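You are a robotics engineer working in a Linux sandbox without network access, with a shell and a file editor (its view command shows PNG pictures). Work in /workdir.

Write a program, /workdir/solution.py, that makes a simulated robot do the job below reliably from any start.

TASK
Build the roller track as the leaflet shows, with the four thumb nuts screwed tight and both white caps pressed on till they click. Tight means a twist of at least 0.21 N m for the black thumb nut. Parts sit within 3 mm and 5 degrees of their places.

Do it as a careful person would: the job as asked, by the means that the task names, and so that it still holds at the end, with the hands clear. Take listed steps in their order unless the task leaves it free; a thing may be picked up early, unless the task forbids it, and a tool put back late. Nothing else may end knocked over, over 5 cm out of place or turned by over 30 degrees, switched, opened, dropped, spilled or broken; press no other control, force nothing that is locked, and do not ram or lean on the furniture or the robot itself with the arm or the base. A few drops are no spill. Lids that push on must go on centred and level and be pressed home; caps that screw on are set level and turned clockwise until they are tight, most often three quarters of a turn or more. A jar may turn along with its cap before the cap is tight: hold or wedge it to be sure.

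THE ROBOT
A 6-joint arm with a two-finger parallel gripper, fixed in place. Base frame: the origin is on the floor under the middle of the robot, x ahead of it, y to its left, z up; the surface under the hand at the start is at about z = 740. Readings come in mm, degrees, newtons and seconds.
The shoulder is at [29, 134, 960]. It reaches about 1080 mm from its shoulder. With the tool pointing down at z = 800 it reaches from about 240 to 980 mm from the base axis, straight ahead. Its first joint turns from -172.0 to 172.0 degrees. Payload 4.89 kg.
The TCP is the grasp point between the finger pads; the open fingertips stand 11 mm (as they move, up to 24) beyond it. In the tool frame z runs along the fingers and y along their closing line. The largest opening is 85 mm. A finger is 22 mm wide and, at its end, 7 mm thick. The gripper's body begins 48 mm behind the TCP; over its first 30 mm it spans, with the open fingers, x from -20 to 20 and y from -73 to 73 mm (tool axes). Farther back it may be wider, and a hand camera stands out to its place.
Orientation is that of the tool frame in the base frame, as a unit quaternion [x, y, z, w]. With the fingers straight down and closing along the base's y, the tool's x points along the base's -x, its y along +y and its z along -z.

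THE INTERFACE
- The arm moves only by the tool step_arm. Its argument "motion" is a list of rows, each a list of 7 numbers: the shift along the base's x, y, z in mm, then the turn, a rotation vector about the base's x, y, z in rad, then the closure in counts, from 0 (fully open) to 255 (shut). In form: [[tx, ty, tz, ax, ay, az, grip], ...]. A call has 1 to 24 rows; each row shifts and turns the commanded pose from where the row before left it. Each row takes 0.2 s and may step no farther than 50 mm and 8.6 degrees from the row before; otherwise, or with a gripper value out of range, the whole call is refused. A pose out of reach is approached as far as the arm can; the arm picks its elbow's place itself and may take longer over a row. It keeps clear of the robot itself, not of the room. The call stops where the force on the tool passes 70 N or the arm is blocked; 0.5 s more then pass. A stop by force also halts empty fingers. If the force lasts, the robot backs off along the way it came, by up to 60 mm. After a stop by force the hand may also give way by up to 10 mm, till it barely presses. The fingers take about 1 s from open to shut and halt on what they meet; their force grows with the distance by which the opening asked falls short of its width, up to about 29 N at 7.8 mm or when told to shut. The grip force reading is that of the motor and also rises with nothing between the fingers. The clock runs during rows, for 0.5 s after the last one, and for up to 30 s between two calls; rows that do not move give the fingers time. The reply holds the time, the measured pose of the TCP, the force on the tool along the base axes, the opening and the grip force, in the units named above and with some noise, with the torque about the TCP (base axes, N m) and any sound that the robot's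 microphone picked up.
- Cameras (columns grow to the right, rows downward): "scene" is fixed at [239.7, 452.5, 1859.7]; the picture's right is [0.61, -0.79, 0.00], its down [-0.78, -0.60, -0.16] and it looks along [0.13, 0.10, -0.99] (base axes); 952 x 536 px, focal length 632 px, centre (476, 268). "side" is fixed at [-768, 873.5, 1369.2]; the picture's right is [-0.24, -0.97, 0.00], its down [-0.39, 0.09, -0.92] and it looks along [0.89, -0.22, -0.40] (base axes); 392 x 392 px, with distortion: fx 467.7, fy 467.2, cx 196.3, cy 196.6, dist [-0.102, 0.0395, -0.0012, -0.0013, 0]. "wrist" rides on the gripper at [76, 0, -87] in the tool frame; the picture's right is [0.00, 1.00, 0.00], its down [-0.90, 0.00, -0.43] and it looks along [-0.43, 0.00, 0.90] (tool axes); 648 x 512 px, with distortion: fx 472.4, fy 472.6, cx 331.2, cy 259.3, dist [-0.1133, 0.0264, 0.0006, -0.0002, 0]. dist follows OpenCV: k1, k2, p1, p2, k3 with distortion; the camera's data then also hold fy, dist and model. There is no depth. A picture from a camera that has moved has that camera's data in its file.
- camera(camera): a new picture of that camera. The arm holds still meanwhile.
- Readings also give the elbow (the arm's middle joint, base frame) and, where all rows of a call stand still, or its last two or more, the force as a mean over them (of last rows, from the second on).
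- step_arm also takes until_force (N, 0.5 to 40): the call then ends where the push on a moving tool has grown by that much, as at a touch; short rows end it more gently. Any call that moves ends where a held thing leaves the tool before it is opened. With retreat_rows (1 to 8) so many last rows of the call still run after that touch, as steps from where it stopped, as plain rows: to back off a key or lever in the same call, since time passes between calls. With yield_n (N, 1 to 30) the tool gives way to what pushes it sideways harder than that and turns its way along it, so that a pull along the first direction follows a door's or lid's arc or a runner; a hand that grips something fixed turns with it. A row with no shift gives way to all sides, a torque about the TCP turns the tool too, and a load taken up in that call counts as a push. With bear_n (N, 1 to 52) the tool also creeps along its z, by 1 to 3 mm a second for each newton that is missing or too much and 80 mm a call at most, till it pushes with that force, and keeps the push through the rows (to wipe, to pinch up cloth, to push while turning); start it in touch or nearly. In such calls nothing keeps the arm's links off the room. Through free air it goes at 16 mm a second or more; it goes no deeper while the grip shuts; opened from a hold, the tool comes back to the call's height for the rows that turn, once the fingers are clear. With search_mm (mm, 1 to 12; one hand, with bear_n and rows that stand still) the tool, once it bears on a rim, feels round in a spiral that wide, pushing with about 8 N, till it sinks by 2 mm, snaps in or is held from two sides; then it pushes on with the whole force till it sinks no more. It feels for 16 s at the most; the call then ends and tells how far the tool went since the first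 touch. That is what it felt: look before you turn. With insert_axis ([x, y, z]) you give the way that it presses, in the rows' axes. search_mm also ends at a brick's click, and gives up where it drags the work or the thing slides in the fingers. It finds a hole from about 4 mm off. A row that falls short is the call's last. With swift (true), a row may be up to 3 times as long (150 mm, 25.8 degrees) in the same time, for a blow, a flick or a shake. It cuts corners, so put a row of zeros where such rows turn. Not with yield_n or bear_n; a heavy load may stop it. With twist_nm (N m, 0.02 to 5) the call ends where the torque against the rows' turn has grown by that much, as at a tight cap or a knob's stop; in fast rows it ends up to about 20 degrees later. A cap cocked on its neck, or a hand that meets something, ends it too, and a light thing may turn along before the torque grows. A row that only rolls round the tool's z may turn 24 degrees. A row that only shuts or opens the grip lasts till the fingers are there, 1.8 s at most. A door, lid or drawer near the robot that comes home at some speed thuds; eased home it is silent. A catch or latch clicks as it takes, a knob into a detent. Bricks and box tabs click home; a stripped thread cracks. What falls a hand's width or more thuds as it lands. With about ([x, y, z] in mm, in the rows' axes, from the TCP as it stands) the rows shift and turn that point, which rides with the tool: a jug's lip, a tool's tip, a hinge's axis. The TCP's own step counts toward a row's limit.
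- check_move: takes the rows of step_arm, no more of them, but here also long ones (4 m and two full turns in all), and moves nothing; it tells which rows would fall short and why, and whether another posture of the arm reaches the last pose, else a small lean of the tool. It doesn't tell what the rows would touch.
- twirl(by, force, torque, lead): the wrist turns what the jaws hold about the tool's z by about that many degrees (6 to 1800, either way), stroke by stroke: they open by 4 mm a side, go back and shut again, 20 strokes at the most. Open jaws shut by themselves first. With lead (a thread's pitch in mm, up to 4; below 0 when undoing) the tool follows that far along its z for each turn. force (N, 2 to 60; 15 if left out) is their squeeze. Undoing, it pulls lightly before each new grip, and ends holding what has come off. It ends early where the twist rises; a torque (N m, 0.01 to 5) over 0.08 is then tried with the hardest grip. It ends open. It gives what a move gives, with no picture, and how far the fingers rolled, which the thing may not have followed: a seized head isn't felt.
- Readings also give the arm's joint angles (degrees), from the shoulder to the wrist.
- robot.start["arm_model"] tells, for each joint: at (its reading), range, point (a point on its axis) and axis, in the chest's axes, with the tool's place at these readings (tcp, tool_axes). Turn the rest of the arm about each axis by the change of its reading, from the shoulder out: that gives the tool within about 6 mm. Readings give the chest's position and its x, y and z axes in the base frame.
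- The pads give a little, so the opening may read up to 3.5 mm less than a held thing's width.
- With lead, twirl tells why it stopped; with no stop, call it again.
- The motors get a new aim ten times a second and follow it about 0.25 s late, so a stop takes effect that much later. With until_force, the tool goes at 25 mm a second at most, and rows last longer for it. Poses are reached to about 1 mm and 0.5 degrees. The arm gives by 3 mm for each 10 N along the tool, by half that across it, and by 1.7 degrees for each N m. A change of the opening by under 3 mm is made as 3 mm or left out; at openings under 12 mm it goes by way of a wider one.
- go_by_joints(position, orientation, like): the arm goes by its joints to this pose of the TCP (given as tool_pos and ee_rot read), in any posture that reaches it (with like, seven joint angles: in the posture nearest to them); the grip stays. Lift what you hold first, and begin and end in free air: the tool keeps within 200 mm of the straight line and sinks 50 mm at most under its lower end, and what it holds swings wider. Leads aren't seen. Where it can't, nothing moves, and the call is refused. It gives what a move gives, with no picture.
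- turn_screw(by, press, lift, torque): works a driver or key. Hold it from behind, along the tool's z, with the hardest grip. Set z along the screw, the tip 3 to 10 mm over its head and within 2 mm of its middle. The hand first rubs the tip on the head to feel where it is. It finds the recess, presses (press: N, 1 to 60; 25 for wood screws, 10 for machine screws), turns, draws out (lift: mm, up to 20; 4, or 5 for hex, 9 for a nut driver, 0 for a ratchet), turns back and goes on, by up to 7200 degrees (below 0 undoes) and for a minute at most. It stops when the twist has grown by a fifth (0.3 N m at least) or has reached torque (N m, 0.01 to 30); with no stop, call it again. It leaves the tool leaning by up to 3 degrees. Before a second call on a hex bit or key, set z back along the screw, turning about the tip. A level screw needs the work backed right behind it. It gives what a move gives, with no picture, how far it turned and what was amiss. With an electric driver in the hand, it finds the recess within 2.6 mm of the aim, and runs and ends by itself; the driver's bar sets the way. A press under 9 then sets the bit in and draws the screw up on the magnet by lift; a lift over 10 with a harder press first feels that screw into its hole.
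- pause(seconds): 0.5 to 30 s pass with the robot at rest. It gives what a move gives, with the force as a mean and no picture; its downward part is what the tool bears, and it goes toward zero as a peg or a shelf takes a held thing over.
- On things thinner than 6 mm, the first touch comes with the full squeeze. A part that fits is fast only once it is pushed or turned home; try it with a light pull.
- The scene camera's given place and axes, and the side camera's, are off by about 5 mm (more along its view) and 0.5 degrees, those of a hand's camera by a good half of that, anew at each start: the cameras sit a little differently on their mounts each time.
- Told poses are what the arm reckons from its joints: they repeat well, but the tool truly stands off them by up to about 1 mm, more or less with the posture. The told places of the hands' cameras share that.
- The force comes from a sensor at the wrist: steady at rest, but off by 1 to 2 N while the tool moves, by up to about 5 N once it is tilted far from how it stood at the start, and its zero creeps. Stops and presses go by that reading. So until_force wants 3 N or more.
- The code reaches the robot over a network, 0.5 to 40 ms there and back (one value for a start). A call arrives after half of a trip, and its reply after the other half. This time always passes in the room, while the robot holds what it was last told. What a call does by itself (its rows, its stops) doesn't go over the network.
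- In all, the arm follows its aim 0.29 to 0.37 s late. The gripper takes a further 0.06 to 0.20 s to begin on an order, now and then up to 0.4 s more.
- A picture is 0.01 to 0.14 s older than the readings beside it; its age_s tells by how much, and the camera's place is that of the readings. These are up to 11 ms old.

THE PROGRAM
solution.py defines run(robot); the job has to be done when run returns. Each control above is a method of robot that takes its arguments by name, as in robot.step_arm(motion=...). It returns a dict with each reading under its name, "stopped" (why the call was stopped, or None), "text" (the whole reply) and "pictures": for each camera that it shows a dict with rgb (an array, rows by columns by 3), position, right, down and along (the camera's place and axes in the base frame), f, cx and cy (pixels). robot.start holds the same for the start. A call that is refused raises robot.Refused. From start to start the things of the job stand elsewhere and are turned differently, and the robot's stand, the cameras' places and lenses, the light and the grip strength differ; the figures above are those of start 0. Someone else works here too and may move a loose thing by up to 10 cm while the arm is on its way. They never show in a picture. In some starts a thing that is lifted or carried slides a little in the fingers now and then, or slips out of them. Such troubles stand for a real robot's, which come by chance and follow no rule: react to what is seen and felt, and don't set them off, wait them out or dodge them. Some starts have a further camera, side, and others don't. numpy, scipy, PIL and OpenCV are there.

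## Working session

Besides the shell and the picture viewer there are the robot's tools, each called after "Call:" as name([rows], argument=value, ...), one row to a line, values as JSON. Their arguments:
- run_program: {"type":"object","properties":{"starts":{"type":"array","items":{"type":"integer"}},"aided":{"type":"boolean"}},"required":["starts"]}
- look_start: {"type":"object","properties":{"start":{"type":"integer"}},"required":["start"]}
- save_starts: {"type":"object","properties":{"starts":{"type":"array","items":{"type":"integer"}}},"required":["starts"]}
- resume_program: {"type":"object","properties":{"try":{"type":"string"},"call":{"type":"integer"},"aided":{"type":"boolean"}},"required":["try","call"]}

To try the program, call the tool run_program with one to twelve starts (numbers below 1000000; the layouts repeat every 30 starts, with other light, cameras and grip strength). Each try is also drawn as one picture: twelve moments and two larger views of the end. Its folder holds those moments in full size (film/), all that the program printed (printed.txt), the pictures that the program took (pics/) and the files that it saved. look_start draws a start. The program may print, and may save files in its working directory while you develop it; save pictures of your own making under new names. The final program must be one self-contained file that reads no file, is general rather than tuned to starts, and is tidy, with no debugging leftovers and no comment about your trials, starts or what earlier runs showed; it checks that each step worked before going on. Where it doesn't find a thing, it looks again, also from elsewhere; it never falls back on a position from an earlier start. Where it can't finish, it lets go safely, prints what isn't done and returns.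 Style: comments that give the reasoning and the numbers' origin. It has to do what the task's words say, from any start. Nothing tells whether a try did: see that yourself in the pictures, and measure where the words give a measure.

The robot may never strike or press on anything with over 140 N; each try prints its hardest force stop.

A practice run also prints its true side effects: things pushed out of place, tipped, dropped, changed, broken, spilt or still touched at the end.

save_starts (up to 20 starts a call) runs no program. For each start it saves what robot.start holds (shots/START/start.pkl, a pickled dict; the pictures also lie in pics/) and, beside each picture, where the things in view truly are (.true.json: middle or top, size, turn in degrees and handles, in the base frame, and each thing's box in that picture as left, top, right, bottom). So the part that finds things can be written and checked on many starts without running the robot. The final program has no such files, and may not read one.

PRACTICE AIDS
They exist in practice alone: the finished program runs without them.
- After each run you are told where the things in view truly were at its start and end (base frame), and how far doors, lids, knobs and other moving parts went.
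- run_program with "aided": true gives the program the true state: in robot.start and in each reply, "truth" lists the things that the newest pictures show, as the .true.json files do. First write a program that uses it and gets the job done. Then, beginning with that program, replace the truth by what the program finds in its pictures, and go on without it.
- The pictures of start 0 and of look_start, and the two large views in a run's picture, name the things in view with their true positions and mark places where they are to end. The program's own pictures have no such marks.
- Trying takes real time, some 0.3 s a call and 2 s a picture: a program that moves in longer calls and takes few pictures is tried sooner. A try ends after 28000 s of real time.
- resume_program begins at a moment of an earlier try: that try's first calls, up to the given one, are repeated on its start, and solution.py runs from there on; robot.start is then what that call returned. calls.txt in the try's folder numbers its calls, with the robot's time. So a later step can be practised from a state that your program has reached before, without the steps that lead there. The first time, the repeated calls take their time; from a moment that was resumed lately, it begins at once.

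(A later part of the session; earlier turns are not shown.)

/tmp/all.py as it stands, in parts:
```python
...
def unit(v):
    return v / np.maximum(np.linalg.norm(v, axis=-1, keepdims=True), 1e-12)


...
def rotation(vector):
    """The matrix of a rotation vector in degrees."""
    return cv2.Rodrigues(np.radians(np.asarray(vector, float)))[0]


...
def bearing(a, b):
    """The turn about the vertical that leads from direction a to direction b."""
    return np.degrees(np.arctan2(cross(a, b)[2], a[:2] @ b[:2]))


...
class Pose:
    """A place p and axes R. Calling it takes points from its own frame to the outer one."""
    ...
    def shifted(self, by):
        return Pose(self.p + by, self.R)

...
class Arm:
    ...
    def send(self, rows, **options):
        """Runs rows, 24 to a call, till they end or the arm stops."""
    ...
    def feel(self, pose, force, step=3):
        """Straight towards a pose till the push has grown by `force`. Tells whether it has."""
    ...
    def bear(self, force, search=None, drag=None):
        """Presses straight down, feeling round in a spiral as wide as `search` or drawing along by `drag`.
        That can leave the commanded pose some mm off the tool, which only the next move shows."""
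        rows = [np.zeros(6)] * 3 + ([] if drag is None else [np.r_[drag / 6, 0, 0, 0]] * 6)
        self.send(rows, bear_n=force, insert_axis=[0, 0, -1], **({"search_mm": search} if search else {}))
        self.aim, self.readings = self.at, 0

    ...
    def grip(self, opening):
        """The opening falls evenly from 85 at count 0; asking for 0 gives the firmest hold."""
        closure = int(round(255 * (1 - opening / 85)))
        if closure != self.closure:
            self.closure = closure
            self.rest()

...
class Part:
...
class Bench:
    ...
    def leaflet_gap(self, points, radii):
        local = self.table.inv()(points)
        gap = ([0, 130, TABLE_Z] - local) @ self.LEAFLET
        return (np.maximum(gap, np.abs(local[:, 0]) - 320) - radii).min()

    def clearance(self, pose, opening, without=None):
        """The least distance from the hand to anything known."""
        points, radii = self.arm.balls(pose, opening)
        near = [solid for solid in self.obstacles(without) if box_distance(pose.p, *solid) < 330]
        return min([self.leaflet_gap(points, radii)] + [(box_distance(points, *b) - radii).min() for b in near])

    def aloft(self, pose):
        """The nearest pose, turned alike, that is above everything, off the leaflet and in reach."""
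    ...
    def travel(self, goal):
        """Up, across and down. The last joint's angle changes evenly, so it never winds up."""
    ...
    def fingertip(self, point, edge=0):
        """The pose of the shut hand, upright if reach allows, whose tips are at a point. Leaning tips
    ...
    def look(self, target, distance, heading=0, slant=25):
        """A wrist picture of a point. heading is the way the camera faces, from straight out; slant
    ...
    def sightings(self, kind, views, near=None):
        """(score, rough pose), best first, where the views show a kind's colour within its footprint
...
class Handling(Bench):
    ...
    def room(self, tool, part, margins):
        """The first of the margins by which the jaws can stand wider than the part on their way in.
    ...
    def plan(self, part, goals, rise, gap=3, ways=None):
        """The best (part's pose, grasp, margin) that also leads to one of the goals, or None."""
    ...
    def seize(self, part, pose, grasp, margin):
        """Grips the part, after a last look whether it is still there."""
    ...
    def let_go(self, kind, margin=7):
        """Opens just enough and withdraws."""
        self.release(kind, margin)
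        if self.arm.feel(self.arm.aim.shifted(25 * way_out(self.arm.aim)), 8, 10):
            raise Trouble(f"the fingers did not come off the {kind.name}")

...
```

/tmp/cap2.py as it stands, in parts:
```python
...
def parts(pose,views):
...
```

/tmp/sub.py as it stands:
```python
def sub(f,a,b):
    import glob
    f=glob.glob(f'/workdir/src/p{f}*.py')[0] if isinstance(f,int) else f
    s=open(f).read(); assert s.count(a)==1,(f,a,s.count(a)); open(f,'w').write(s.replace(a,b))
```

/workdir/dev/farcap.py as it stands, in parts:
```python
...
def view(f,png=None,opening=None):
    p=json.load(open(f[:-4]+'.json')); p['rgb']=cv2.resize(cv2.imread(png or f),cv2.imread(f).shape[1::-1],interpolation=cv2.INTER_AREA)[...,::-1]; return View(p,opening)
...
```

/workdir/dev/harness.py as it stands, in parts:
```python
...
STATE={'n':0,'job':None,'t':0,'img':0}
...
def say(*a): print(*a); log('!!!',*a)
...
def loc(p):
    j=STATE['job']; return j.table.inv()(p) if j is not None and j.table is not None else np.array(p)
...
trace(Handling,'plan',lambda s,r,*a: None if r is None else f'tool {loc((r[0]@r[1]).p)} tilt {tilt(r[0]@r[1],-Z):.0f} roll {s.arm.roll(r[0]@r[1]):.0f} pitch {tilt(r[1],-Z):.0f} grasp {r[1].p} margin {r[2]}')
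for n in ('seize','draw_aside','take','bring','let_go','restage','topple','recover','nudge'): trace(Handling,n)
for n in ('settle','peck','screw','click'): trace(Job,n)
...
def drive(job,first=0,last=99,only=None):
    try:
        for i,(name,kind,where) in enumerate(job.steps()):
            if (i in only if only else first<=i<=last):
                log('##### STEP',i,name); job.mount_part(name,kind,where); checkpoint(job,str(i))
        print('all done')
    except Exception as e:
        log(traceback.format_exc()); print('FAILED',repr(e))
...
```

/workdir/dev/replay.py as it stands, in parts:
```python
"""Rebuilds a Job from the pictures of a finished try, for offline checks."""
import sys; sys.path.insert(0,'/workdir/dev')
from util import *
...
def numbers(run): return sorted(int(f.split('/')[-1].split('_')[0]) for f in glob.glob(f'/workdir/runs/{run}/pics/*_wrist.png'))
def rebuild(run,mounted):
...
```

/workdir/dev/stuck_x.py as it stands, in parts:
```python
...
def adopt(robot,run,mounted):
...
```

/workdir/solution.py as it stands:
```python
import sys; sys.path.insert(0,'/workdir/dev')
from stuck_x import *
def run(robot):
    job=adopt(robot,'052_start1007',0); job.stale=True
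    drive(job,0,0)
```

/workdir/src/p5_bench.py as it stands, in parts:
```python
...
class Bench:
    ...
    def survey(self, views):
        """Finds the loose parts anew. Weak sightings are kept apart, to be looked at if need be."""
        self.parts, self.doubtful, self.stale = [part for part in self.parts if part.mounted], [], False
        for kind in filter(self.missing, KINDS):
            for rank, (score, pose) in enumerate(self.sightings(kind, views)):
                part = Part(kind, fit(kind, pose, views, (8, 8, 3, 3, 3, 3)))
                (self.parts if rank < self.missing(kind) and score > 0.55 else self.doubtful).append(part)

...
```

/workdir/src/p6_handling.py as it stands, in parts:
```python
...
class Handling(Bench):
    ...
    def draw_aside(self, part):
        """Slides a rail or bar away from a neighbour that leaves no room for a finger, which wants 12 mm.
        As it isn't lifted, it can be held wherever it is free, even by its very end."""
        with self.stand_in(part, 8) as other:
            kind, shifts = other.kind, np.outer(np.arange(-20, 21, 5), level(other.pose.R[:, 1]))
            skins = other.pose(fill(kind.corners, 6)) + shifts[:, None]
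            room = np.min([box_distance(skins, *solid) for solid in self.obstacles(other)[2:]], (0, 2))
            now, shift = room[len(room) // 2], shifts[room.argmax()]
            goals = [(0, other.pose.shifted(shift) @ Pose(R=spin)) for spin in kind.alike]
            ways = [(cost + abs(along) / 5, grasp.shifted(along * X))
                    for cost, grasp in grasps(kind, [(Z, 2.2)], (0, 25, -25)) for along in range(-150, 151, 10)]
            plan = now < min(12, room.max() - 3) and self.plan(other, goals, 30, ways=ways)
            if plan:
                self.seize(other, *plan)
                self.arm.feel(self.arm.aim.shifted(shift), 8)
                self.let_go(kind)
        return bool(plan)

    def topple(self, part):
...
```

```bash
cd /workdir && cp /tmp/keep.py solution.py; grep -l "no longer where" runs/*/printed.txt | while read f; do echo $f $(grep -m1 "no longer" $f); done | tail -40; grep -E "^ +[?M ] rail|< inspect|< plan" runs/053_start1007/log.txt | cut -c1-150 | head -48
```

```text
runs/017_start3/printed.txt near rail: the rail is no longer where it was
runs/017_start9/printed.txt far rail: the rail is no longer where it was
runs/023_start30/printed.txt thumb nut 2: the thumb nut is no longer where it was
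runs/023_start36/printed.txt far guide bar: the guide bar is no longer where it was
runs/023_start37/printed.txt near cap: the cap is no longer where it was
runs/023_start40/printed.txt far rail: the rail is no longer where it was
runs/023_start57/printed.txt near rail: the rail is no longer where it was
runs/025_start63/printed.txt far rail: the rail is no longer where it was
runs/025_start68/printed.txt near guide bar: the guide bar is no longer where it was
runs/025_start74/printed.txt near cap: the cap is no longer where it was
runs/026_start38/printed.txt far rail: the rail is no longer where it was
runs/026_start53/printed.txt thumb nut 2: the thumb nut is no longer where it was
runs/026_start58/printed.txt thumb nut 2: the thumb nut is no longer where it was
runs/027_start102/printed.txt far guide bar: the guide bar is no longer where it was
runs/027_start94/printed.txt far rail: the rail is no longer where it was
runs/035_start123/printed.txt far rail: the rail is no longer where it was
runs/035_start125/printed.txt far rail: the rail is no longer where it was
runs/035_start136/printed.txt thumb nut 1: the thumb nut is no longer where it was
runs/036_start164/printed.txt far cap: the cap is no longer where it was
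runs/036_start172/printed.txt near rail: the rail is no longer where it was
runs/037_start173/printed.txt near rail: the rail is no longer where it was
runs/037_start189/printed.txt thumb nut 2: the thumb nut is no longer where it was
runs/038_start224/printed.txt near cap: the cap is no longer where it was
runs/038_start243/printed.txt near rail: the rail is no longer where it was
runs/048_start275/printed.txt near rail: the rail is no longer where it was
runs/048_start279/printed.txt near rail: the rail is no longer where it was
runs/048_start294/printed.txt far rail: the rail is no longer where it was
runs/048_start295/printed.txt thumb nut 3: the thumb nut is no longer where it was
runs/052_start1007/printed.txt far rail: the rail is no longer where it was
runs/052_start10545/printed.txt far rail: the rail is no longer where it was
runs/052_start6120/printed.txt far rail: the rail is no longer where it was
runs/052_start7253/printed.txt thumb nut 1: the thumb nut is no longer where it was
       rail [-275.04  -54.46  -14.03] [ 0.54 -7.21 89.35]
       rail [-256.41  -84.81   -1.2 ] [ 0.44  0.84 89.48]
< inspect [16.6s] True [-256.45  -84.39   -1.58] [ 0.14  0.15 89.5 ]
< plan [0.3s] tool [-256.78 -129.39   18.86] tilt 0 roll 17 pitch 0 grasp [-45.     0.    20.43] margin 16
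       rail [-275.11  -52.93  -13.18] [-0.7  -6.55 89.47]
       rail [-256.18  -84.78   -1.09] [ 0.34  0.56 89.48]
< inspect [25.6s] True [-256.29  -84.59   -1.51] [ 0.13  0.16 89.49]
< plan [0.5s] tool [-253.42  -84.61   21.24] tilt 7 roll 14 pitch 0 grasp [ 0.    0.   22.93] margin 16
       rail [-274.53  -52.88  -13.5 ] [-2.62 -8.28 89.52]
       rail [-256.26  -84.88   -0.93] [ 0.47  0.9  89.49]
< inspect [20.3s] True [-256.3   -84.48   -1.5 ] [ 0.08  0.12 89.51]
< plan [0.4s] tool [-256.64 -129.47   21.44] tilt 0 roll 17 pitch 0 grasp [-45.     0.    22.93] margin 16
       rail [-275.08  -53.08  -12.77] [-0.5  -6.24 89.46]
       rail [-256.22  -84.83   -1.1 ] [ 0.45  0.63 89.48]
< inspect [22.4s] True [-256.42  -84.42   -1.51] [ 0.09  0.07 89.48]
< plan [0.4s] tool [-254.36 -132.47   18.49] tilt 12 roll 17 pitch 10 grasp [-48.03   0.    20.16] margin 16
       rail [-274.14  -53.05  -12.54] [-3.8  -9.18 89.82]
       rail [-256.26  -84.9    -1.09] [ 0.32  0.59 89.47]
< inspect [23.7s] True [-256.38  -84.53   -1.39] [ 0.08  0.1  89.49]
< plan [0.5s] tool [-256.73 -129.52   21.54] tilt 0 roll 17 pitch 0 grasp [-45.     0.    22.93] margin 16
       rail [-275.22  -54.39  -12.3 ] [ 0.55 -6.07 89.39]
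       rail [-256.26  -84.76   -1.24] [ 0.38  0.65 89.48]
< inspect [24.8s] True [-256.27  -84.64   -1.54] [ 0.12  0.13 89.47]
< plan [0.8s] tool [-253.83 -126.2    20.91] tilt 12 roll 13 pitch 10 grasp [-41.54   0.    22.62] margin 16
       rail [-274.95  -52.77  -13.13] [-1.07 -6.91 89.46]
       rail [-256.28  -84.77   -0.98] [ 0.41  0.81 89.48]
< inspect [19.7s] True [-256.39  -84.38   -1.67] [ 0.08  0.08 89.48]
< plan [0.5s] tool [-253.55  -84.41   21.08] tilt 7 roll 14 pitch 0 grasp [ 0.    0.   22.93] margin 16
       rail [-274.7   -52.96  -12.73] [-2.56 -8.22 89.62]
       rail [-256.22  -84.67   -1.13] [ 0.26  0.51 89.48]
< inspect [16.8s] True [-256.29  -84.45   -1.49] [ 0.05  0.1  89.48]
< plan [0.4s] tool [-251.72 -129.48   18.34] tilt 14 roll 13 pitch 0 grasp [-45.     0.    20.43] margin 16
       rail [-274.87  -53.12  -12.51] [-2.06 -7.59 89.56]
       rail [-256.33  -84.79   -0.98] [ 0.37  0.66 89.49]
< inspect [17.5s] True [-256.23  -84.42   -1.61] [ 0.11  0.12 89.49]
< plan [0.5s] tool [-250.73  -87.92   20.33] tilt 17 roll 15 pitch 10 grasp [-3.46  0.   22.62] margin 16
       rail [-275.31  -52.65  -13.29] [-0.85 -6.56 89.47]
       rail [-256.16  -84.8    -1.02] [ 0.24  0.49 89.49]
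< inspect [16.7s] True [-256.34  -84.48   -1.42] [ 0.09  0.13 89.49]
< plan [0.5s] tool [-254.26 -132.52   18.6 ] tilt 12 roll 17 pitch 10 grasp [-48.03   0.    20.16] margin 16
       rail [-275.45  -53.4   -12.98] [ 0.1 -6.  89.4]
       rail [-256.35  -84.75   -1.4 ] [ 0.33  0.63 89.48]
< inspect [26.9s] True [-256.39  -84.53   -1.64] [ 0.02  0.01 89.47]
< plan [0.8s] tool [-253.58  -84.56   21.12] tilt 7 roll 14 pitch 0 grasp [ 0.    0.   22.93] margin 16
       rail [-275.36  -53.19  -12.62] [-0.58 -6.23 89.44]
       rail [-256.21  -84.83   -1.14] [ 0.2   0.51 89.49]
< inspect [27.9s] True [-256.44  -84.4    -1.54] [ 0.07  0.11 89.5 ]
< plan [0.9s] tool [-256.78 -129.39   21.4 ] tilt 0 roll 17 pitch 0 grasp [-45.     0.    22.93] margin 16
```

```bash
cd /workdir && cat > /tmp/mv.py <<'EOF'
import sys; sys.path.insert(0,'/workdir/dev')
from replay import *
from multiprocessing import Pool
def f(run):
    job=rebuild(run,0); ns=numbers(run)[12:90]; out=[]
    P={n:job.table.inv()(job.view(n).tool.p) for n in ns}
    # first overview after the start
    k=[i for i,n in enumerate(ns) if P[n][2]>270][:6]
    if len(k)<6: return run,None
    vs=[job.view(ns[i]) for i in k]
    return run,[(round(float(s),2),job.table.inv()(p.p)[:2].round(),round(bearing(job.table.R[:,0],p.R[:,0]))) for s,p in job.sightings(RAIL,vs)[:2]]
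runs='023_start40 023_start57 025_start63 026_start38 027_start94 035_start123 035_start125 036_start172 037_start173 038_start243 048_start275 048_start279 052_start10545 052_start6120'.split()
for r in runs:
    try: print(*f(r))
    except Exception as e: print(r,repr(e)[:80])
EOF
timeout 550 python /tmp/mv.py; nproc
```

```text
023_start40 [(0.95, array([-276.,  -50.]), 90), (0.93, array([-204.,  -76.]), 90)]
023_start57 [(0.95, array([-218.,  -30.]), 92), (0.74, array([ 0., 78.]), 0)]
025_start63 [(0.96, array([-276.,  -50.]), 90), (0.95, array([-194.,  -34.]), 90)]
026_start38 [(0.9, array([-276.,  -52.]), 90), (0.86, array([-244.,  -68.]), 90)]
027_start94 [(0.95, array([-176.,  -32.]), 88), (0.94, array([-294.,  -54.]), 80)]
035_start123 [(0.93, array([-276.,  -50.]), 90), (0.9, array([-242.,  -22.]), 92)]
035_start125 [(0.96, array([-276.,  -50.]), 90), (0.93, array([-194.,  -26.]), 90)]
036_start172 [(0.94, array([-208.,  -62.]), 88), (0.74, array([ 2., 78.]), 0)]
037_start173 [(0.96, array([-216.,  -52.]), 90), (0.94, array([-276.,  -50.]), 90)]
038_start243 [(0.95, array([-196.,  -50.]), 92), (0.73, array([-0., 78.]), 0)]
048_start275 [(0.95, array([-216.,  -60.]), 92), (0.74, array([ 2., 78.]), 0)]
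048_start279 [(0.95, array([-230.,  -84.]), 90), (0.73, array([ 0., 78.]), 0)]
052_start10545 [(0.95, array([-202.,  -74.]), 90), (0.94, array([-276.,  -50.]), 90)]
052_start6120 [(0.78, array([-276.,  -50.]), 90), (0.76, array([-248.,  -26.]), 90)]
2
```

```bash
cd /workdir && cat > solution.py <<'EOF'
import sys; sys.path.insert(0,'/workdir/dev')
from stuck_x import *
def run(robot):
    job=adopt(robot,'052_start1007',0); arm=job.arm
    part=Part(RAIL,job.table@Pose((-256.4,-84.5,-2),rotation(Z*89.5))); job.parts.append(part)
    def truth():
        job.look(part.pose.p,300); T=STATE['truth']; T=T['things'] if isinstance(T,dict) else T
        say([(loc(t['centre']).round(1),t.get('yaw'),t.get('tilt')) for t in T if 'rail' in json.dumps(t)])
    truth()
    for force,d in ((6,15),(12,15),(20,-30)):
        tool=job.fingertip(part.pose([0,0,12]),10); arm.grip(0); job.travel(job.aloft(tool))
        arm.feel(tool.shifted(-4*Z),4); arm.bear(force,drag=d*part.pose.R[:,0]); say(force,d,arm.force@job.table.R)
        arm.send([np.r_[10 * Z, 0, 0, 0]] * 3 + [np.zeros(6)] * 2); arm.aim=arm.at
        truth()
EOF
```

```text
(no output)
```

Call:
resume_program(try="052_start1007", call=43, aided=true)

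```text
start 1007: the program ran to its end; ended at 164 s after 32 calls; force stops 0; side effects: none; picture: runs/054_start1007/film.png
truly, at the start (base frame, mm): notched rail middle [377.0, 759.0, 764.0], turned -135.0 degrees; guide bar middle [303.0, 840.0, 760.0], turned 45.0 degrees; notched rail middle [338.0, 798.0, 764.0], turned 45.0 degrees; guide bar middle [190.0, 932.0, 756.0], turned -96.0 degrees; track roller middle [651.0, 291.0, 766.0], turned 45.0 degrees; track roller middle [690.0, 330.0, 766.0], turned 45.0 degrees; track roller middle [729.0, 368.0, 766.0], turned 45.0 degrees; track roller middle [768.0, 407.0, 766.0], turned 45.0 degrees; track roller middle [807.0, 446.0, 766.0], turned 45.0 degrees; track roller middle [846.0, 485.0, 766.0], turned 45.0 degrees; end stop middle [438.0, 590.0, 775.0], turned 40.0 degrees; black thumb nut middle [366.0, 649.0, 760.0], turned -45.0 degrees; black thumb nut middle [538.0, 405.0, 760.0], turned 135.0 degrees; black thumb nut middle [402.0, 530.0, 760.0], turned -64.0 degrees; black thumb nut middle [317.0, 614.0, 760.0], turned 110.0 degrees; pin cap middle [450.0, 487.0, 760.0], turned 99.0 degrees
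truly, at the end (base frame, mm): notched rail middle [330.0, 763.0, 764.0], turned -135.0 degrees; guide bar middle [303.0, 840.0, 760.0], turned 45.0 degrees; notched rail middle [338.0, 798.0, 764.0], turned 45.0 degrees; guide bar middle [190.0, 932.0, 756.0], turned -96.0 degrees; track roller middle [651.0, 291.0, 766.0], turned 45.0 degrees; track roller middle [690.0, 330.0, 766.0], turned 45.0 degrees; track roller middle [729.0, 368.0, 766.0], turned 45.0 degrees; track roller middle [768.0, 407.0, 766.0], turned 45.0 degrees; track roller middle [807.0, 446.0, 766.0], turned 45.0 degrees; track roller middle [846.0, 485.0, 766.0], turned 45.0 degrees; end stop middle [438.0, 590.0, 775.0], turned 40.0 degrees; black thumb nut middle [366.0, 649.0, 760.0], turned -45.0 degrees; black thumb nut middle [538.0, 405.0, 760.0], turned 135.0 degrees; black thumb nut middle [402.0, 530.0, 760.0], turned -64.0 degrees; black thumb nut middle [317.0, 614.0, 760.0], turned 110.0 degrees; pin cap middle [450.0, 487.0, 760.0], turned 99.0 degrees
[(array([-256.4,  -85. ,   -1.8]), -135.0, 0), (array([-275.5,  -54.6,   -1.8]), 45.0, 0)]
6 15 [-0.5  -4.17  6.3 ]
[(array([-256.4,  -85. ,   -1.8]), -135.0, 0), (array([-275.5,  -54.6,   -1.8]), 45.0, 0)]
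12 15 [ 0.42 -7.35 12.  ]
[(array([-256.4,  -85. ,   -1.8]), -135.0, 0), (array([-275.5,  -54.6,   -1.8]), 45.0, 0)]
20 -30 [-0.63 13.22 21.  ]
[(array([-256.4,  -85. ,   -1.8]), -135.0, 0), (array([-275.5,  -54.6,   -1.8]), 45.0, 0)]
```

```bash
cd /workdir && cat > /tmp/e54.py <<'EOF'
import sys; sys.path.insert(0,'/tmp')
from sub import sub
sub(5,'''                part = Part(kind, fit(kind, pose, views, (8, 8, 3, 3, 3, 3)))
''','''                # Twins that touch hide each other's edges, which can draw a fit down into the mat.
                fitted = fit(kind, pose, views, (8, 8, 3, 3, 3, 3))
                part = Part(kind, fitted.shifted(max(0, pose.p[2] - fitted.p[2]) * Z))
''')
sub(6,'''            now, shift = room[len(room) // 2], shifts[room.argmax()]
''','''            if room[len(room) // 2] > min(12, room.max() - 3):
                return False
            shift = shifts[room.argmax()]
''')
sub(6,'''            plan = now < min(12, room.max() - 3) and self.plan(other, goals, 30, ways=ways)
            if plan:
                self.seize(other, *plan)
                self.arm.feel(self.arm.aim.shifted(shift), 8)
                self.let_go(kind)
        return bool(plan)
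''','''            plan = self.plan(other, goals, 30, ways=ways)
            if not plan:
                return self.nudge(other, unit(shift))
            self.seize(other, *plan)
            self.arm.feel(self.arm.aim.shifted(shift), 8)
            self.let_go(kind)
        return True

    def nudge(self, part, aside):
        """Frees an end that lies flush with its neighbour's: the shut fingertips push the block lengthwise
        by a good pad's width. They keep to the side of its end face that is away from that neighbour."""
        half = part.kind.half
        for offset, end in itertools.product((4, 7, 10), (1, -1)):
            push = -35 * end * part.pose.R[:, 0]
            tool = self.fingertip(part.pose([end * (half[0] + 20), 0, half[2] - 8]) + offset * aside)
            if min(self.clearance(tool, 0), self.clearance(tool.shifted(push), 0, part),
                   self.leaflet_gap(part.pose(part.kind.corners) + push, 0)) > 1:
                self.stale = True
                self.arm.grip(0)
                self.travel(tool.shifted(25 * Z))
                if not self.arm.feel(tool, 6):
                    self.arm.feel(tool.shifted(push), 8)
                return True
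        return False
''')
EOF
python /tmp/e54.py && ./build final; sed -i "s/('seize','draw_aside',/('seize','draw_aside','nudge',/; s/,'recover','nudge')/,'recover')/" dev/harness.py
cat > solution.py <<'EOF'
import sys; sys.path.insert(0,'/workdir/dev')
from stuck_x import *
def run(robot):
    job=adopt(robot,'052_start1007',0); arm=job.arm
    part=Part(RAIL,job.table@Pose((-256.4,-85,-2),rotation(Z*90))); job.parts.append(part)
    def truth():
        job.look(part.pose.p,300); T=STATE['truth']; T=T['things'] if isinstance(T,dict) else T
        say([(loc(t['centre']).round(1),t.get('yaw'),t.get('tilt')) for t in T if 'rail' in json.dumps(t)])
    tool=job.fingertip(part.pose([-172,-4,4])); arm.grip(0); job.travel(tool.shifted(25*Z)); arm.feel(tool,6); arm.feel(tool.shifted(37*part.pose.R[:,0]),8)
    truth(); job.stale=True
    drive(job,0,1)
EOF
```

```text
1712 solution.py
```

Call:
resume_program(try="052_start1007", call=43, aided=true)

```text
start 1007: the program ran to its end; ended at 1301 s after 512 calls; force stops 1, the hardest at 70 N; side effects: none; picture: runs/055_start1007/film.png
truly, at the start (base frame, mm): notched rail middle [377.0, 759.0, 764.0], turned -135.0 degrees; guide bar middle [303.0, 840.0, 760.0], turned 45.0 degrees; notched rail middle [338.0, 798.0, 764.0], turned 45.0 degrees; guide bar middle [190.0, 932.0, 756.0], turned -96.0 degrees; track roller middle [651.0, 291.0, 766.0], turned 45.0 degrees; track roller middle [690.0, 330.0, 766.0], turned 45.0 degrees; track roller middle [729.0, 368.0, 766.0], turned 45.0 degrees; track roller middle [768.0, 407.0, 766.0], turned 45.0 degrees; track roller middle [807.0, 446.0, 766.0], turned 45.0 degrees; track roller middle [846.0, 485.0, 766.0], turned 45.0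 degrees; end stop middle [438.0, 590.0, 775.0], turned 40.0 degrees; black thumb nut middle [366.0, 649.0, 760.0], turned -45.0 degrees; black thumb nut middle [538.0, 405.0, 760.0], turned 135.0 degrees; black thumb nut middle [402.0, 530.0, 760.0], turned -64.0 degrees; black thumb nut middle [317.0, 614.0, 760.0], turned 110.0 degrees; pin cap middle [450.0, 487.0, 760.0], turned 99.0 degrees
truly, at the end (base frame, mm): notched rail middle [511.0, 582.0, 778.0], turned 135.0 degrees; guide bar middle [303.0, 840.0, 760.0], turned 45.0 degrees; notched rail middle [632.0, 702.0, 778.0], turned -45.0 degrees; guide bar middle [190.0, 932.0, 756.0], turned -96.0 degrees; track roller middle [651.0, 291.0, 766.0], turned 45.0 degrees; track roller middle [690.0, 330.0, 766.0], turned 45.0 degrees; track roller middle [729.0, 368.0, 766.0], turned 45.0 degrees; track roller middle [768.0, 407.0, 766.0], turned 45.0 degrees; track roller middle [807.0, 446.0, 766.0], turned 45.0 degrees; track roller middle [846.0, 485.0, 766.0], turned 45.0 degrees; end stop middle [438.0, 590.0, 775.0], turned 40.0 degrees; black thumb nut middle [366.0, 649.0, 760.0], turned -45.0 degrees; black thumb nut middle [538.0, 405.0, 760.0], turned 135.0 degrees; black thumb nut middle [402.0, 530.0, 760.0], turned -64.0 degrees; black thumb nut middle [317.0, 614.0, 760.0], turned 110.0 degrees; pin cap middle [450.0, 487.0, 760.0], turned 99.0 degrees
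[(array([-257.1,  -56.1,   -1.8]), -135.0, 0), (array([-275.5,  -54.6,   -1.8]), 45.0, 0)]
far rail: the part has slipped out of the fingers
far rail: the part has slipped out of the fingers
far rail: the fingers did not get round the rail
far rail: the part has slipped out of the fingers
far rail: the fingers did not get round the rail
far rail: the fingers did not get round the rail
far rail: the part has slipped out of the fingers
far rail: the fingers did not get round the rail
all done
```

```bash
cd /workdir && grep -E "^ +[?M ] rail|^[<>!] |!!!|until_force': 8" runs/055_start1007/log.txt | cut -c1-170 | head -70
```

```text
   #6 t115/10 13 {'until_force': 8} at [-251.8 -220.7   26.3] F [-0.  -1.3  0.4] T [0.06 0.01 0.01] op 0.0/34 
!!! [(array([-257.1,  -56.1,   -1.8]), -135.0, 0), (array([-275.5,  -54.6,   -1.8]), 45.0, 0)]
> survey 
< survey [14.6s] 
       rail [-256.23  -56.34   -1.35] [ 0.56  1.09 89.86]
       rail [-274.88  -54.63   -2.  ] [-0.32 -6.17 89.6 ]
> inspect rail
< inspect [23.2s] True [-256.3   -56.05   -1.5 ] [ 0.26  0.26 89.93]
> plan rail  15 3 
< plan [0.7s] None
> inspect rail
< inspect [20.9s] True [-275.32  -54.88   -1.59] [  0.49  -0.5  -90.08]
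> plan rail  15 3 
< plan [0.7s] None
> restage rail
> draw_aside rail
> plan rail  30
< plan [3.4s] tool [-244.33  -56.07   29.17] tilt 21 roll 9 pitch 0 grasp [ 0.    0.   32.93] margin 16
> seize rail   16
! seize: the part has slipped out of the fingers
! draw_aside: the part has slipped out of the fingers
! restage: the part has slipped out of the fingers
!!! far rail: the part has slipped out of the fingers
> recover
   #46 t222/98 4 {'until_force': 8} at [-243.1  -55.9   97.9] F [-0.1 -0.4 -1.7] T [ 0.06  0.1  -0.05] op 0.0/34 
> follow_plate
< follow_plate [3.0s] [0. 0. 0.] [0. 0. 0.]
> occupant rail 
< occupant [9.5s] None
> survey 
< survey [12.3s] 
       rail [-258.08  -56.04   -1.71] [ 0.96  1.33 89.73]
       rail [-275.23  -54.25   -2.  ] [ -4.55 -11.95  88.93]
> inspect rail
< inspect [24.3s] True [-258.09  -55.88   -1.54] [ 0.34  0.34 89.77]
> plan rail  15 3 
< plan [0.7s] None
> inspect rail
< inspect [24.2s] True [-276.63  -54.95   -1.61] [  0.66  -0.66 -90.27]
> plan rail  15 3 
< plan [0.9s] None
> restage rail
> draw_aside rail
> plan rail  30
< plan [5.0s] tool [-246.06  -55.92   29.11] tilt 21 roll 9 pitch 0 grasp [ 0.    0.   32.93] margin 16
> seize rail   16
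! seize: the part has slipped out of the fingers
! draw_aside: the part has slipped out of the fingers
! restage: the part has slipped out of the fingers
!!! far rail: the part has slipped out of the fingers
> recover
   #94 t352/201 4 {'until_force': 8} at [-244.3  -55.6   97.7] F [-0.4  0.8 -1.7] T [-0.11  0.06  0.  ] op 0.0/32 
> follow_plate
< follow_plate [2.9s] [0. 0. 0.] [0. 0. 0.]
> occupant rail 
< occupant [8.6s] None
> survey 
< survey [12.8s] 
       rail [-258.38  -56.01   -1.54] [ 0.68  0.99 89.72]
       rail [-269.6   -52.51   -2.  ] [-14.85 -19.15  88.7 ]
> inspect rail
< inspect [20.2s] True [-258.29  -55.99   -1.45] [ 0.46  0.51 89.76]
> plan rail  15 3 
< plan [0.2s] tool [-258.1   -55.98   15.98] tilt 1 roll 16 pitch 0 grasp [ 0.    0.   17.43] margin 16
> take rail   16
> seize rail   16
> let_go rail 16
   #131 t436/265 3 {'until_force': 8} at [-257.7  -56.1   57.5] F [-0.3  0.1 -1.1] T [ 0.01 -0.01  0.01] op 33.8/0 
! seize: the fingers did not get round the rail
! take: the fingers did not get round the rail
```

```bash
cd /workdir && ls src runs | tail -30 && cat solution.py | tail -60
```

```text
048_start291
048_start294
048_start295
049_start277
050_start294
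051_start277
052_start1007
052_start10545
052_start11672
052_start12804
052_start2214
052_start3341
052_start4472
052_start5599
052_start6120
052_start7253
052_start8386
052_start9418
053_start1007
054_start1007
055_start1007

src:
p1_geometry.py
p2_kit.py
p3_vision.py
p4_arm.py
p5_bench.py
p6_handling.py
p7_job.py
import sys; sys.path.insert(0,'/workdir/dev')
from stuck_x import *
def run(robot):
    job=adopt(robot,'052_start1007',0); arm=job.arm
    part=Part(RAIL,job.table@Pose((-256.4,-85,-2),rotation(Z*90))); job.parts.append(part)
    def truth():
        job.look(part.pose.p,300); T=STATE['truth']; T=T['things'] if isinstance(T,dict) else T
        say([(loc(t['centre']).round(1),t.get('yaw'),t.get('tilt')) for t in T if 'rail' in json.dumps(t)])
    tool=job.fingertip(part.pose([-172,-4,4])); arm.grip(0); job.travel(tool.shifted(25*Z)); arm.feel(tool,6); arm.feel(tool.shifted(37*part.pose.R[:,0]),8)
    truth(); job.stale=True
    drive(job,0,1)
```

```bash
cd /workdir && cat runs/055_start1007/log.txt | head -150; wc -l src/*.py
```

```text
   #1 t104/3 4  at [   0.6 -105.6  189.7] F [-0.3  0.1 -0. ] T [ 0.01 -0.04  0.  ] op 84.7/0 
  fit[glance] base plate 0.97 [-0.67 -0.65  0.  ] [-0.   -0.   -0.02] d=[-0.67 -0.65  0.  ] [-0.   -0.   -0.02]
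   #3 t106/5 2  at [   0.5 -105.7  189.7] F [-0.3  0.1  0. ] T [-0.01 -0.03 -0.01] op 0.0/34 
   #4 t109/6 12  at [-252.6 -256.2   51.5] F [0.1 0.1 0.6] T [0.01 0.03 0.02] op 0.0/34 
   #5 t112/7 9 {'until_force': 6} at [-252.  -256.8   26.3] F [0.1 0.3 0.1] T [-0.01  0.04  0.  ] op 0.0/34 
   #6 t115/10 13 {'until_force': 8} at [-251.8 -220.7   26.3] F [-0.  -1.3  0.4] T [0.06 0.01 0.01] op 0.0/34 
   #7 t116/11 3  at [-251.6 -220.2   96.3] F [ 0.3 -0.1 -0.4] T [ 0.04  0.06 -0.03] op 0.0/33 
   #8 t118/12 2  at [-251.7 -220.2   96.2] F [ 0.1 -0.  -0.4] T [ 0.04  0.02 -0.03] op 85.1/0 
   #9 t120/13 6  at [-224.5 -151.7  170.5] F [ 0.1  0.1 -0.2] T [ 0.02  0.02 -0.01] op 85.1/0 
!!! [(array([-257.1,  -56.1,   -1.8]), -135.0, 0), (array([-275.5,  -54.6,   -1.8]), 45.0, 0)]
##### STEP 0 far rail
   #11 t123/14 9  at [-413.1 -170.2  284.9] F [ 0.1 -0.7  0.9] T [ 0.05  0.01 -0.02] op 85.1/0 
   #13 t125/16 7  at [-286.5 -161.   291.3] F [ 0.1  0.1 -0.2] T [-0.02  0.01 -0.02] op 85.1/0 
   #15 t127/17 7  at [-139.8 -167.6  291.5] F [ 0.1  0.2 -0.2] T [-0.02 -0.04  0.01] op 85.1/0 
   #17 t129/18 7  at [  10.6 -171.4  291. ] F [ 0.1 -0.1 -0.3] T [ 0.03 -0.03  0.03] op 85.1/0 
   #19 t131/19 7  at [ 160.6 -171.4  291. ] F [-0.1 -0.2 -0.3] T [ 0.04 -0.08  0.01] op 85.1/0 
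   #21 t134/21 7  at [ 303.2 -168.1  291.3] F [-0.2  0.3 -0.2] T [-0.04 -0.06 -0.01] op 85.1/0 
> survey 
< survey [14.6s] 
       rail [-256.23  -56.34   -1.35] [ 0.56  1.09 89.86]
       rail [-274.88  -54.63   -2.  ] [-0.32 -6.17 89.6 ]
       guide bar [-330.01  -50.49   -5.33] [ 0.49  0.63 89.96]
       guide bar [-474.42  -65.21   -8.86] [ -4.9   -1.19 129.31]
       end stop [ -57.2  -131.38   10.29] [ -0.25  -0.29 174.87]
       roller [ 305.08 -192.22   -0.54] [0.   0.68 0.09]
       roller [305.14  28.9   -0.97] [-0.   -0.15 -0.18]
       roller [305.23  85.85  -1.5 ] [ 0.   -0.17 -1.45]
       roller [ 305.13 -136.96   -0.75] [0.   0.59 0.18]
       roller [305.1  -26.53  -0.6 ] [-0.    0.43  0.16]
       roller [305.12 -81.82  -0.75] [-0.    0.65  0.26]
       thumb nut [-160.18 -200.31   -4.65] [0.15 1.1  0.04]
       thumb nut [-150.17 -140.35   -4.8 ] [1.14 1.69 0.03]
       thumb nut [ 143.85 -191.38   -5.52] [-0.66 -0.53  0.04]
       thumb nut [ -40.2  -199.45   -4.67] [0.46 1.24 0.04]
       cap [  36.77 -150.47   -4.03] [-0.38 -0.67 -0.06]
       cap [  23.82 -195.39   -4.03] [-0.3  -0.67 -0.02]
     ? guide bar [-330.08 -194.57   -5.27] [ 0.3   0.22 89.94]
     ? guide bar [-390.99 -167.27   -1.94] [ -4.44  -1.1  129.26]
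     ? roller [-609.58 -185.82  -13.5 ] [ 0.84 -0.59 89.4 ]
     ? roller [-341.85 -219.06   -1.5 ] [-0.02 -1.91  0.77]
     ? cap [-411.11 -214.43   -5.5 ] [ 0.89  0.64 -0.13]
     ? cap [-342.74 -214.39   -5.07] [ 0.81 -0.34 -0.03]
     ? cap [-309.65 -214.33   -5.5 ] [ 1.28 -1.17  0.05]
     ? cap [-395.  -213.8   -5.5] [ 0.09  0.3  -0.14]
> inspect rail
   #23 t152/40 17  at [-189.  -107.6  144.6] F [-0.2  0.1 -0.2] T [0.01 0.03 0.  ] op 85.1/0 
   #25 t154/42 7  at [-245.6  -13.7  158. ] F [ 0.5 -0.4  1.6] T [ 0.06  0.1  -0.02] op 85.1/0 
   #27 t160/44 24  at [-329.9  -96.9  134.6] F [0.  0.3 0.1] T [ 0.01  0.02 -0.01] op 85.1/0 
   #28 t161/44 1  at [-329.9  -96.9  134.5] F [0.2 0.2 0.3] T [-0.01  0.06 -0.01] op 85.1/0 
  fit[inspect] rail 0.81 [-256.3   -56.05   -1.5 ] [ 0.26  0.25 89.93] 
    TRUE-est (own axes) [-0.   0.8 -0.3] {'yaw': -135.0, 'tilt': 0, 'foot_top_z': [752.0, 776.0]}
  fit[inspect] rail 0.81 [-256.3   -56.05   -1.5 ] [ 0.26  0.26 89.93] 
    TRUE-est (own axes) [-0.   0.8 -0.3] {'yaw': -135.0, 'tilt': 0, 'foot_top_z': [752.0, 776.0]}
< inspect [23.2s] True [-256.3   -56.05   -1.5 ] [ 0.26  0.26 89.93]
> plan rail  15 3 
< plan [0.7s] None
> inspect rail
   #30 t181/65 24  at [-213.1 -107.3  143.4] F [-0.4  0.2 -0.2] T [-0.   -0.03  0.  ] op 85.1/0 
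   #31 t183/66 3  at [-208.2 -107.4  143.9] F [-0.3  0.2 -0.4] T [ 0.02 -0.04  0.  ] op 85.1/0 
   #33 t185/67 7  at [-260.1  -22.1  156.3] F [ 0.2 -0.1  1.4] T [0.11 0.11 0.02] op 85.1/0 
   #35 t190/69 24  at [-347.5  -96.7  134.1] F [0.4 0.4 0.1] T [-0.02  0.09 -0.01] op 85.1/0 
   #36 t191/70 1  at [-347.4  -96.6  134. ] F [0.2 0.2 0.1] T [-0.03  0.08 -0.01] op 85.1/0 
  fit[inspect] rail 0.78 [-275.32  -54.89   -1.59] [  0.49  -0.5  -90.08] 
    TRUE-est (own axes) [-0.3 -0.2 -0.2] {'yaw': 45.0, 'tilt': 0, 'foot_top_z': [752.0, 776.0]}
  fit[inspect] rail 0.78 [-275.32  -54.88   -1.59] [  0.49  -0.5  -90.08] 
    TRUE-est (own axes) [-0.3 -0.2 -0.2] {'yaw': 45.0, 'tilt': 0, 'foot_top_z': [752.0, 776.0]}
< inspect [20.9s] True [-275.32  -54.88   -1.59] [  0.49  -0.5  -90.08]
> plan rail  15 3 
< plan [0.7s] None
> restage rail
> draw_aside rail
> plan rail  30
< plan [3.4s] tool [-244.33  -56.07   29.17] tilt 21 roll 9 pitch 0 grasp [ 0.    0.   32.93] margin 16
> seize rail   16
   #38 t209/90 15  at [-228.4  -56.1   71.6] F [-0.1  0.1 -0.6] T [-0.01  0.05  0.  ] op 85.1/0 
  fit[seize] rail 0.88 [-256.09  -56.33   -0.24] [-1.92 -1.59 90.06] d=[-0.28 -0.2   1.26] [-2.56  0.21  0.14]
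    TRUE-est (own axes) [ 0.3  1.1 -1.5] {'yaw': -135.0, 'tilt': 0, 'foot_top_z': [752.0, 776.0]}
   #40 t211/92 2  at [-228.4  -56.1   71.6] F [-0.3  0.2 -0.8] T [-0.04  0.05  0.  ] op 33.4/0 
   #41 t213/92 7 {'until_force': 6} at [-237.5  -55.9   47.8] F [-0.1  0.5 -0.6] T [-0.05  0.04  0.01] op 33.4/0 
   #42 t215/93 3 {'until_force': 6} at [-241.2  -56.1   36.4] F [-0.2  0.1 -0.8] T [ 0.01  0.03 -0.02] op 33.4/0 
   #43 t216/93 2 {'until_force': 6} at [-244.1  -56.2   28.9] F [-0.1  0.4 -0.6] T [-0.04  0.02  0.01] op 33.4/0 
   #44 t218/95 2  at [-243.6  -55.8   33.1] F [ 0.9 -0.6  4.1] T [-0.01  0.04 -0.02] op 0.0/33 stopped in row 2: the held thing left the tool; the commanded pose is now the measured one
! seize: the part has slipped out of the fingers
! draw_aside: the part has slipped out of the fingers
! restage: the part has slipped out of the fingers
!!! far rail: the part has slipped out of the fingers
> recover
   #45 t219/96 2  at [-243.5  -55.9   33.2] F [-0.6  0.8 -0.3] T [-0.03  0.03  0.  ] op 0.0/34 
   #46 t222/98 4 {'until_force': 8} at [-243.1  -55.9   97.9] F [-0.1 -0.4 -1.7] T [ 0.06  0.1  -0.05] op 0.0/34 
> follow_plate
   #47 t223/99 2  at [-243.2  -55.9   97.7] F [-0.2 -0.1 -1.7] T [ 0.02  0.06 -0.04] op 0.0/34 
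   #48 t225/99 2  at [-243.1  -55.9   97.7] F [-0.2 -0.  -1.6] T [ 0.02  0.08 -0.04] op 85.1/0 
   #49 t228/100 10  at [  -0.1 -105.6  190. ] F [ 0.4 -0.5 -0.1] T [ 0.05 -0.05 -0.02] op 85.1/0 
  fit[glance] base plate 0.97 [-0.16 -0.32  0.  ] [-0.   -0.   -0.02] d=[-0.16 -0.32  0.  ] [-0.   -0.   -0.02]
< follow_plate [3.0s] [0. 0. 0.] [0. 0. 0.]
> occupant rail 
   #51 t230/102 7  at [ 49.6  17.6 156.9] F [ 0.2  0.4 -0.1] T [ 0.04  0.03 -0.02] op 85.1/0 
   #53 t232/103 6  at [-46.3  36.4 164.2] F [-0.2 -0.4 -0.1] T [ 0.02  0.05 -0.01] op 85.1/0 
   #55 t238/105 24  at [ 48.3 108.1 164.8] F [-0.5 -0.6 -0.4] T [ 0.15 -0.05 -0.03] op 85.1/0 
   #56 t239/106 2  at [ 48.1 108.  164.8] F [-0.2 -0.5 -0.4] T [ 0.11 -0.02 -0.02] op 85.1/0 
  fit[occupant] rail 0.00 [ 0.05 85.26 44.86] [  -0.52   -2.07 -179.82] 
    TRUE-est (own axes) [258.7 139.4 -51.4] {'yaw': -135.0, 'tilt': 0, 'foot_top_z': [752.0, 776.0]}
  fit[occupant] rail 0.00 [ 0.05 85.26 44.86] [  -0.52   -2.07 -179.82] 
    TRUE-est (own axes) [258.7 139.4 -51.4] {'yaw': -135.0, 'tilt': 0, 'foot_top_z': [752.0, 776.0]}
< occupant [9.5s] None
   #58 t249/113 24  at [ 303.4 -169.   290.1] F [-0.4  0.6 -0.6] T [-0.09 -0.04 -0.01] op 85.1/0 
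   #59 t250/113 1  at [ 303.1 -168.7  289.9] F [-0.4  0.4 -0.8] T [-0.08 -0.01 -0.02] op 85.1/0 
   #61 t252/115 7  at [ 161.2 -172.2  291.9] F [-0.6  0.  -0.4] T [ 0.    0.07 -0.01] op 85.1/0 
   #63 t254/116 7  at [  10.9 -171.3  290.4] F [-0.6  0.  -0.5] T [-0.02  0.04 -0.03] op 85.1/0 
   #65 t256/117 7  at [-141.4 -167.1  291.4] F [-0.5 -0.1 -0.5] T [0.   0.04 0.01] op 85.1/0 
   #67 t258/118 7  at [-286.1 -161.4  291.4] F [-0.4 -0.2  0.2] T [ 0.03  0.04 -0.01] op 85.1/0 
   #69 t260/120 7  at [-413.5 -170.2  284.2] F [-0.2 -0.1  0.2] T [0.04 0.05 0.  ] op 85.1/0 
> survey 
< survey [12.3s] 
       rail [-258.08  -56.04   -1.71] [ 0.96  1.33 89.73]
       rail [-275.23  -54.25   -2.  ] [ -4.55 -11.95  88.93]
       guide bar [-330.21  -50.71   -5.01] [ 0.9   0.98 89.98]
       guide bar [-474.48  -65.34   -8.5 ] [ -5.04  -1.23 129.33]
       end stop [ -57.03 -131.25    9.88] [ -0.29  -0.24 174.86]
       roller [ 304.99 -192.44    0.14] [ 0.    0.95 -0.  ]
       roller [ 305.02 -137.28   -0.05] [-0.    0.91  0.1 ]
       roller [305.    30.98   0.21] [-0.   -0.07 -0.25]
       roller [305.02  85.09  -0.41] [ 0.   -0.22  1.36]
       roller [304.96 -82.24  -0.03] [-0.    0.96  0.24]
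       roller [304.92 -26.78  -0.46] [-0.01  1.14  0.52]
       thumb nut [-160.01 -200.17   -5.38] [ 0.21 -0.48  0.05]
       thumb nut [ -40.14 -199.29   -5.13] [-1.17  1.73  0.08]
       thumb nut [-150.09 -140.21   -5.31] [0.1  1.28 0.02]
       thumb nut [ 143.91 -191.3    -5.06] [-0.63 -0.62  0.09]
       cap [  23.91 -195.42   -4.17] [-0.37  0.01  0.01]
       cap [  36.91 -150.46   -4.17] [-0.31 -0.76 -0.06]
     ? guide bar [-330.27 -191.78   -5.09] [ 0.71  0.55 89.93]
     ? guide bar [-389.24 -169.5    -1.17] [ -4.7   -1.26 129.29]
     ? roller [-609.18 -189.13  -13.5 ] [ 0.55 -0.38 89.59]
     ? roller [-341.7 -216.    -1.5] [-0.08 -2.03  3.56]
     ? cap [-409.85 -214.58   -5.5 ] [0.43 0.89 0.03]
     ? cap [-343.21 -214.16   -4.69] [ 1.81 -0.11 -0.05]
     ? cap [-395.05 -213.78   -5.5 ] [ 0.63  0.04 -0.23]
     ? cap [-310.64 -213.99   -5.5 ] [ 0.48 -0.43  0.02]
> inspect rail
   #71 t276/136 14  at [-191.  -108.   143.7] F [-0.1  0.2 -0.6] T [-0.   -0.07  0.01] op 85.1/0 
   #73 t278/138 7  at [-247.8  -13.3  158. ] F [ 0.1 -0.7  1.4] T [0.06 0.11 0.03] op 85.1/0 
   #75 t284/140 24  at [-332.1  -96.7  133.9] F [ 0.5 -0.1  0.4] T [0.02 0.09 0.  ] op 85.1/0 
   #76 t285/141 1  at [-332.   -96.7  133.9] F [0.5 0.2 0.1] T [-0.05  0.08 -0.02] op 85.1/0 
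  fit[inspect] rail 0.81 [-258.09  -55.87   -1.55] [ 0.35  0.36 89.77] 
    TRUE-est (own axes) [-0.2  0.5 -0.3] {'yaw': -135.0, 'tilt': 0, 'foot_top_z': [752.0, 776.0]}
  fit[inspect] rail 0.81 [-258.09  -55.88   -1.54] [ 0.34  0.34 89.77] 
    TRUE-est (own axes) [-0.2  0.5 -0.3] {'yaw': -135.0, 'tilt': 0, 'foot_top_z': [752.0, 776.0]}
< inspect [24.3s] True [-258.09  -55.88   -1.54] [ 0.34  0.34 89.77]
> plan rail  15 3 
  127 src/p1_geometry.py
  155 src/p2_kit.py
  218 src/p3_vision.py
  147 src/p4_arm.py
  384 src/p5_bench.py
  366 src/p6_handling.py
  315 src/p7_job.py
 1712 total
```

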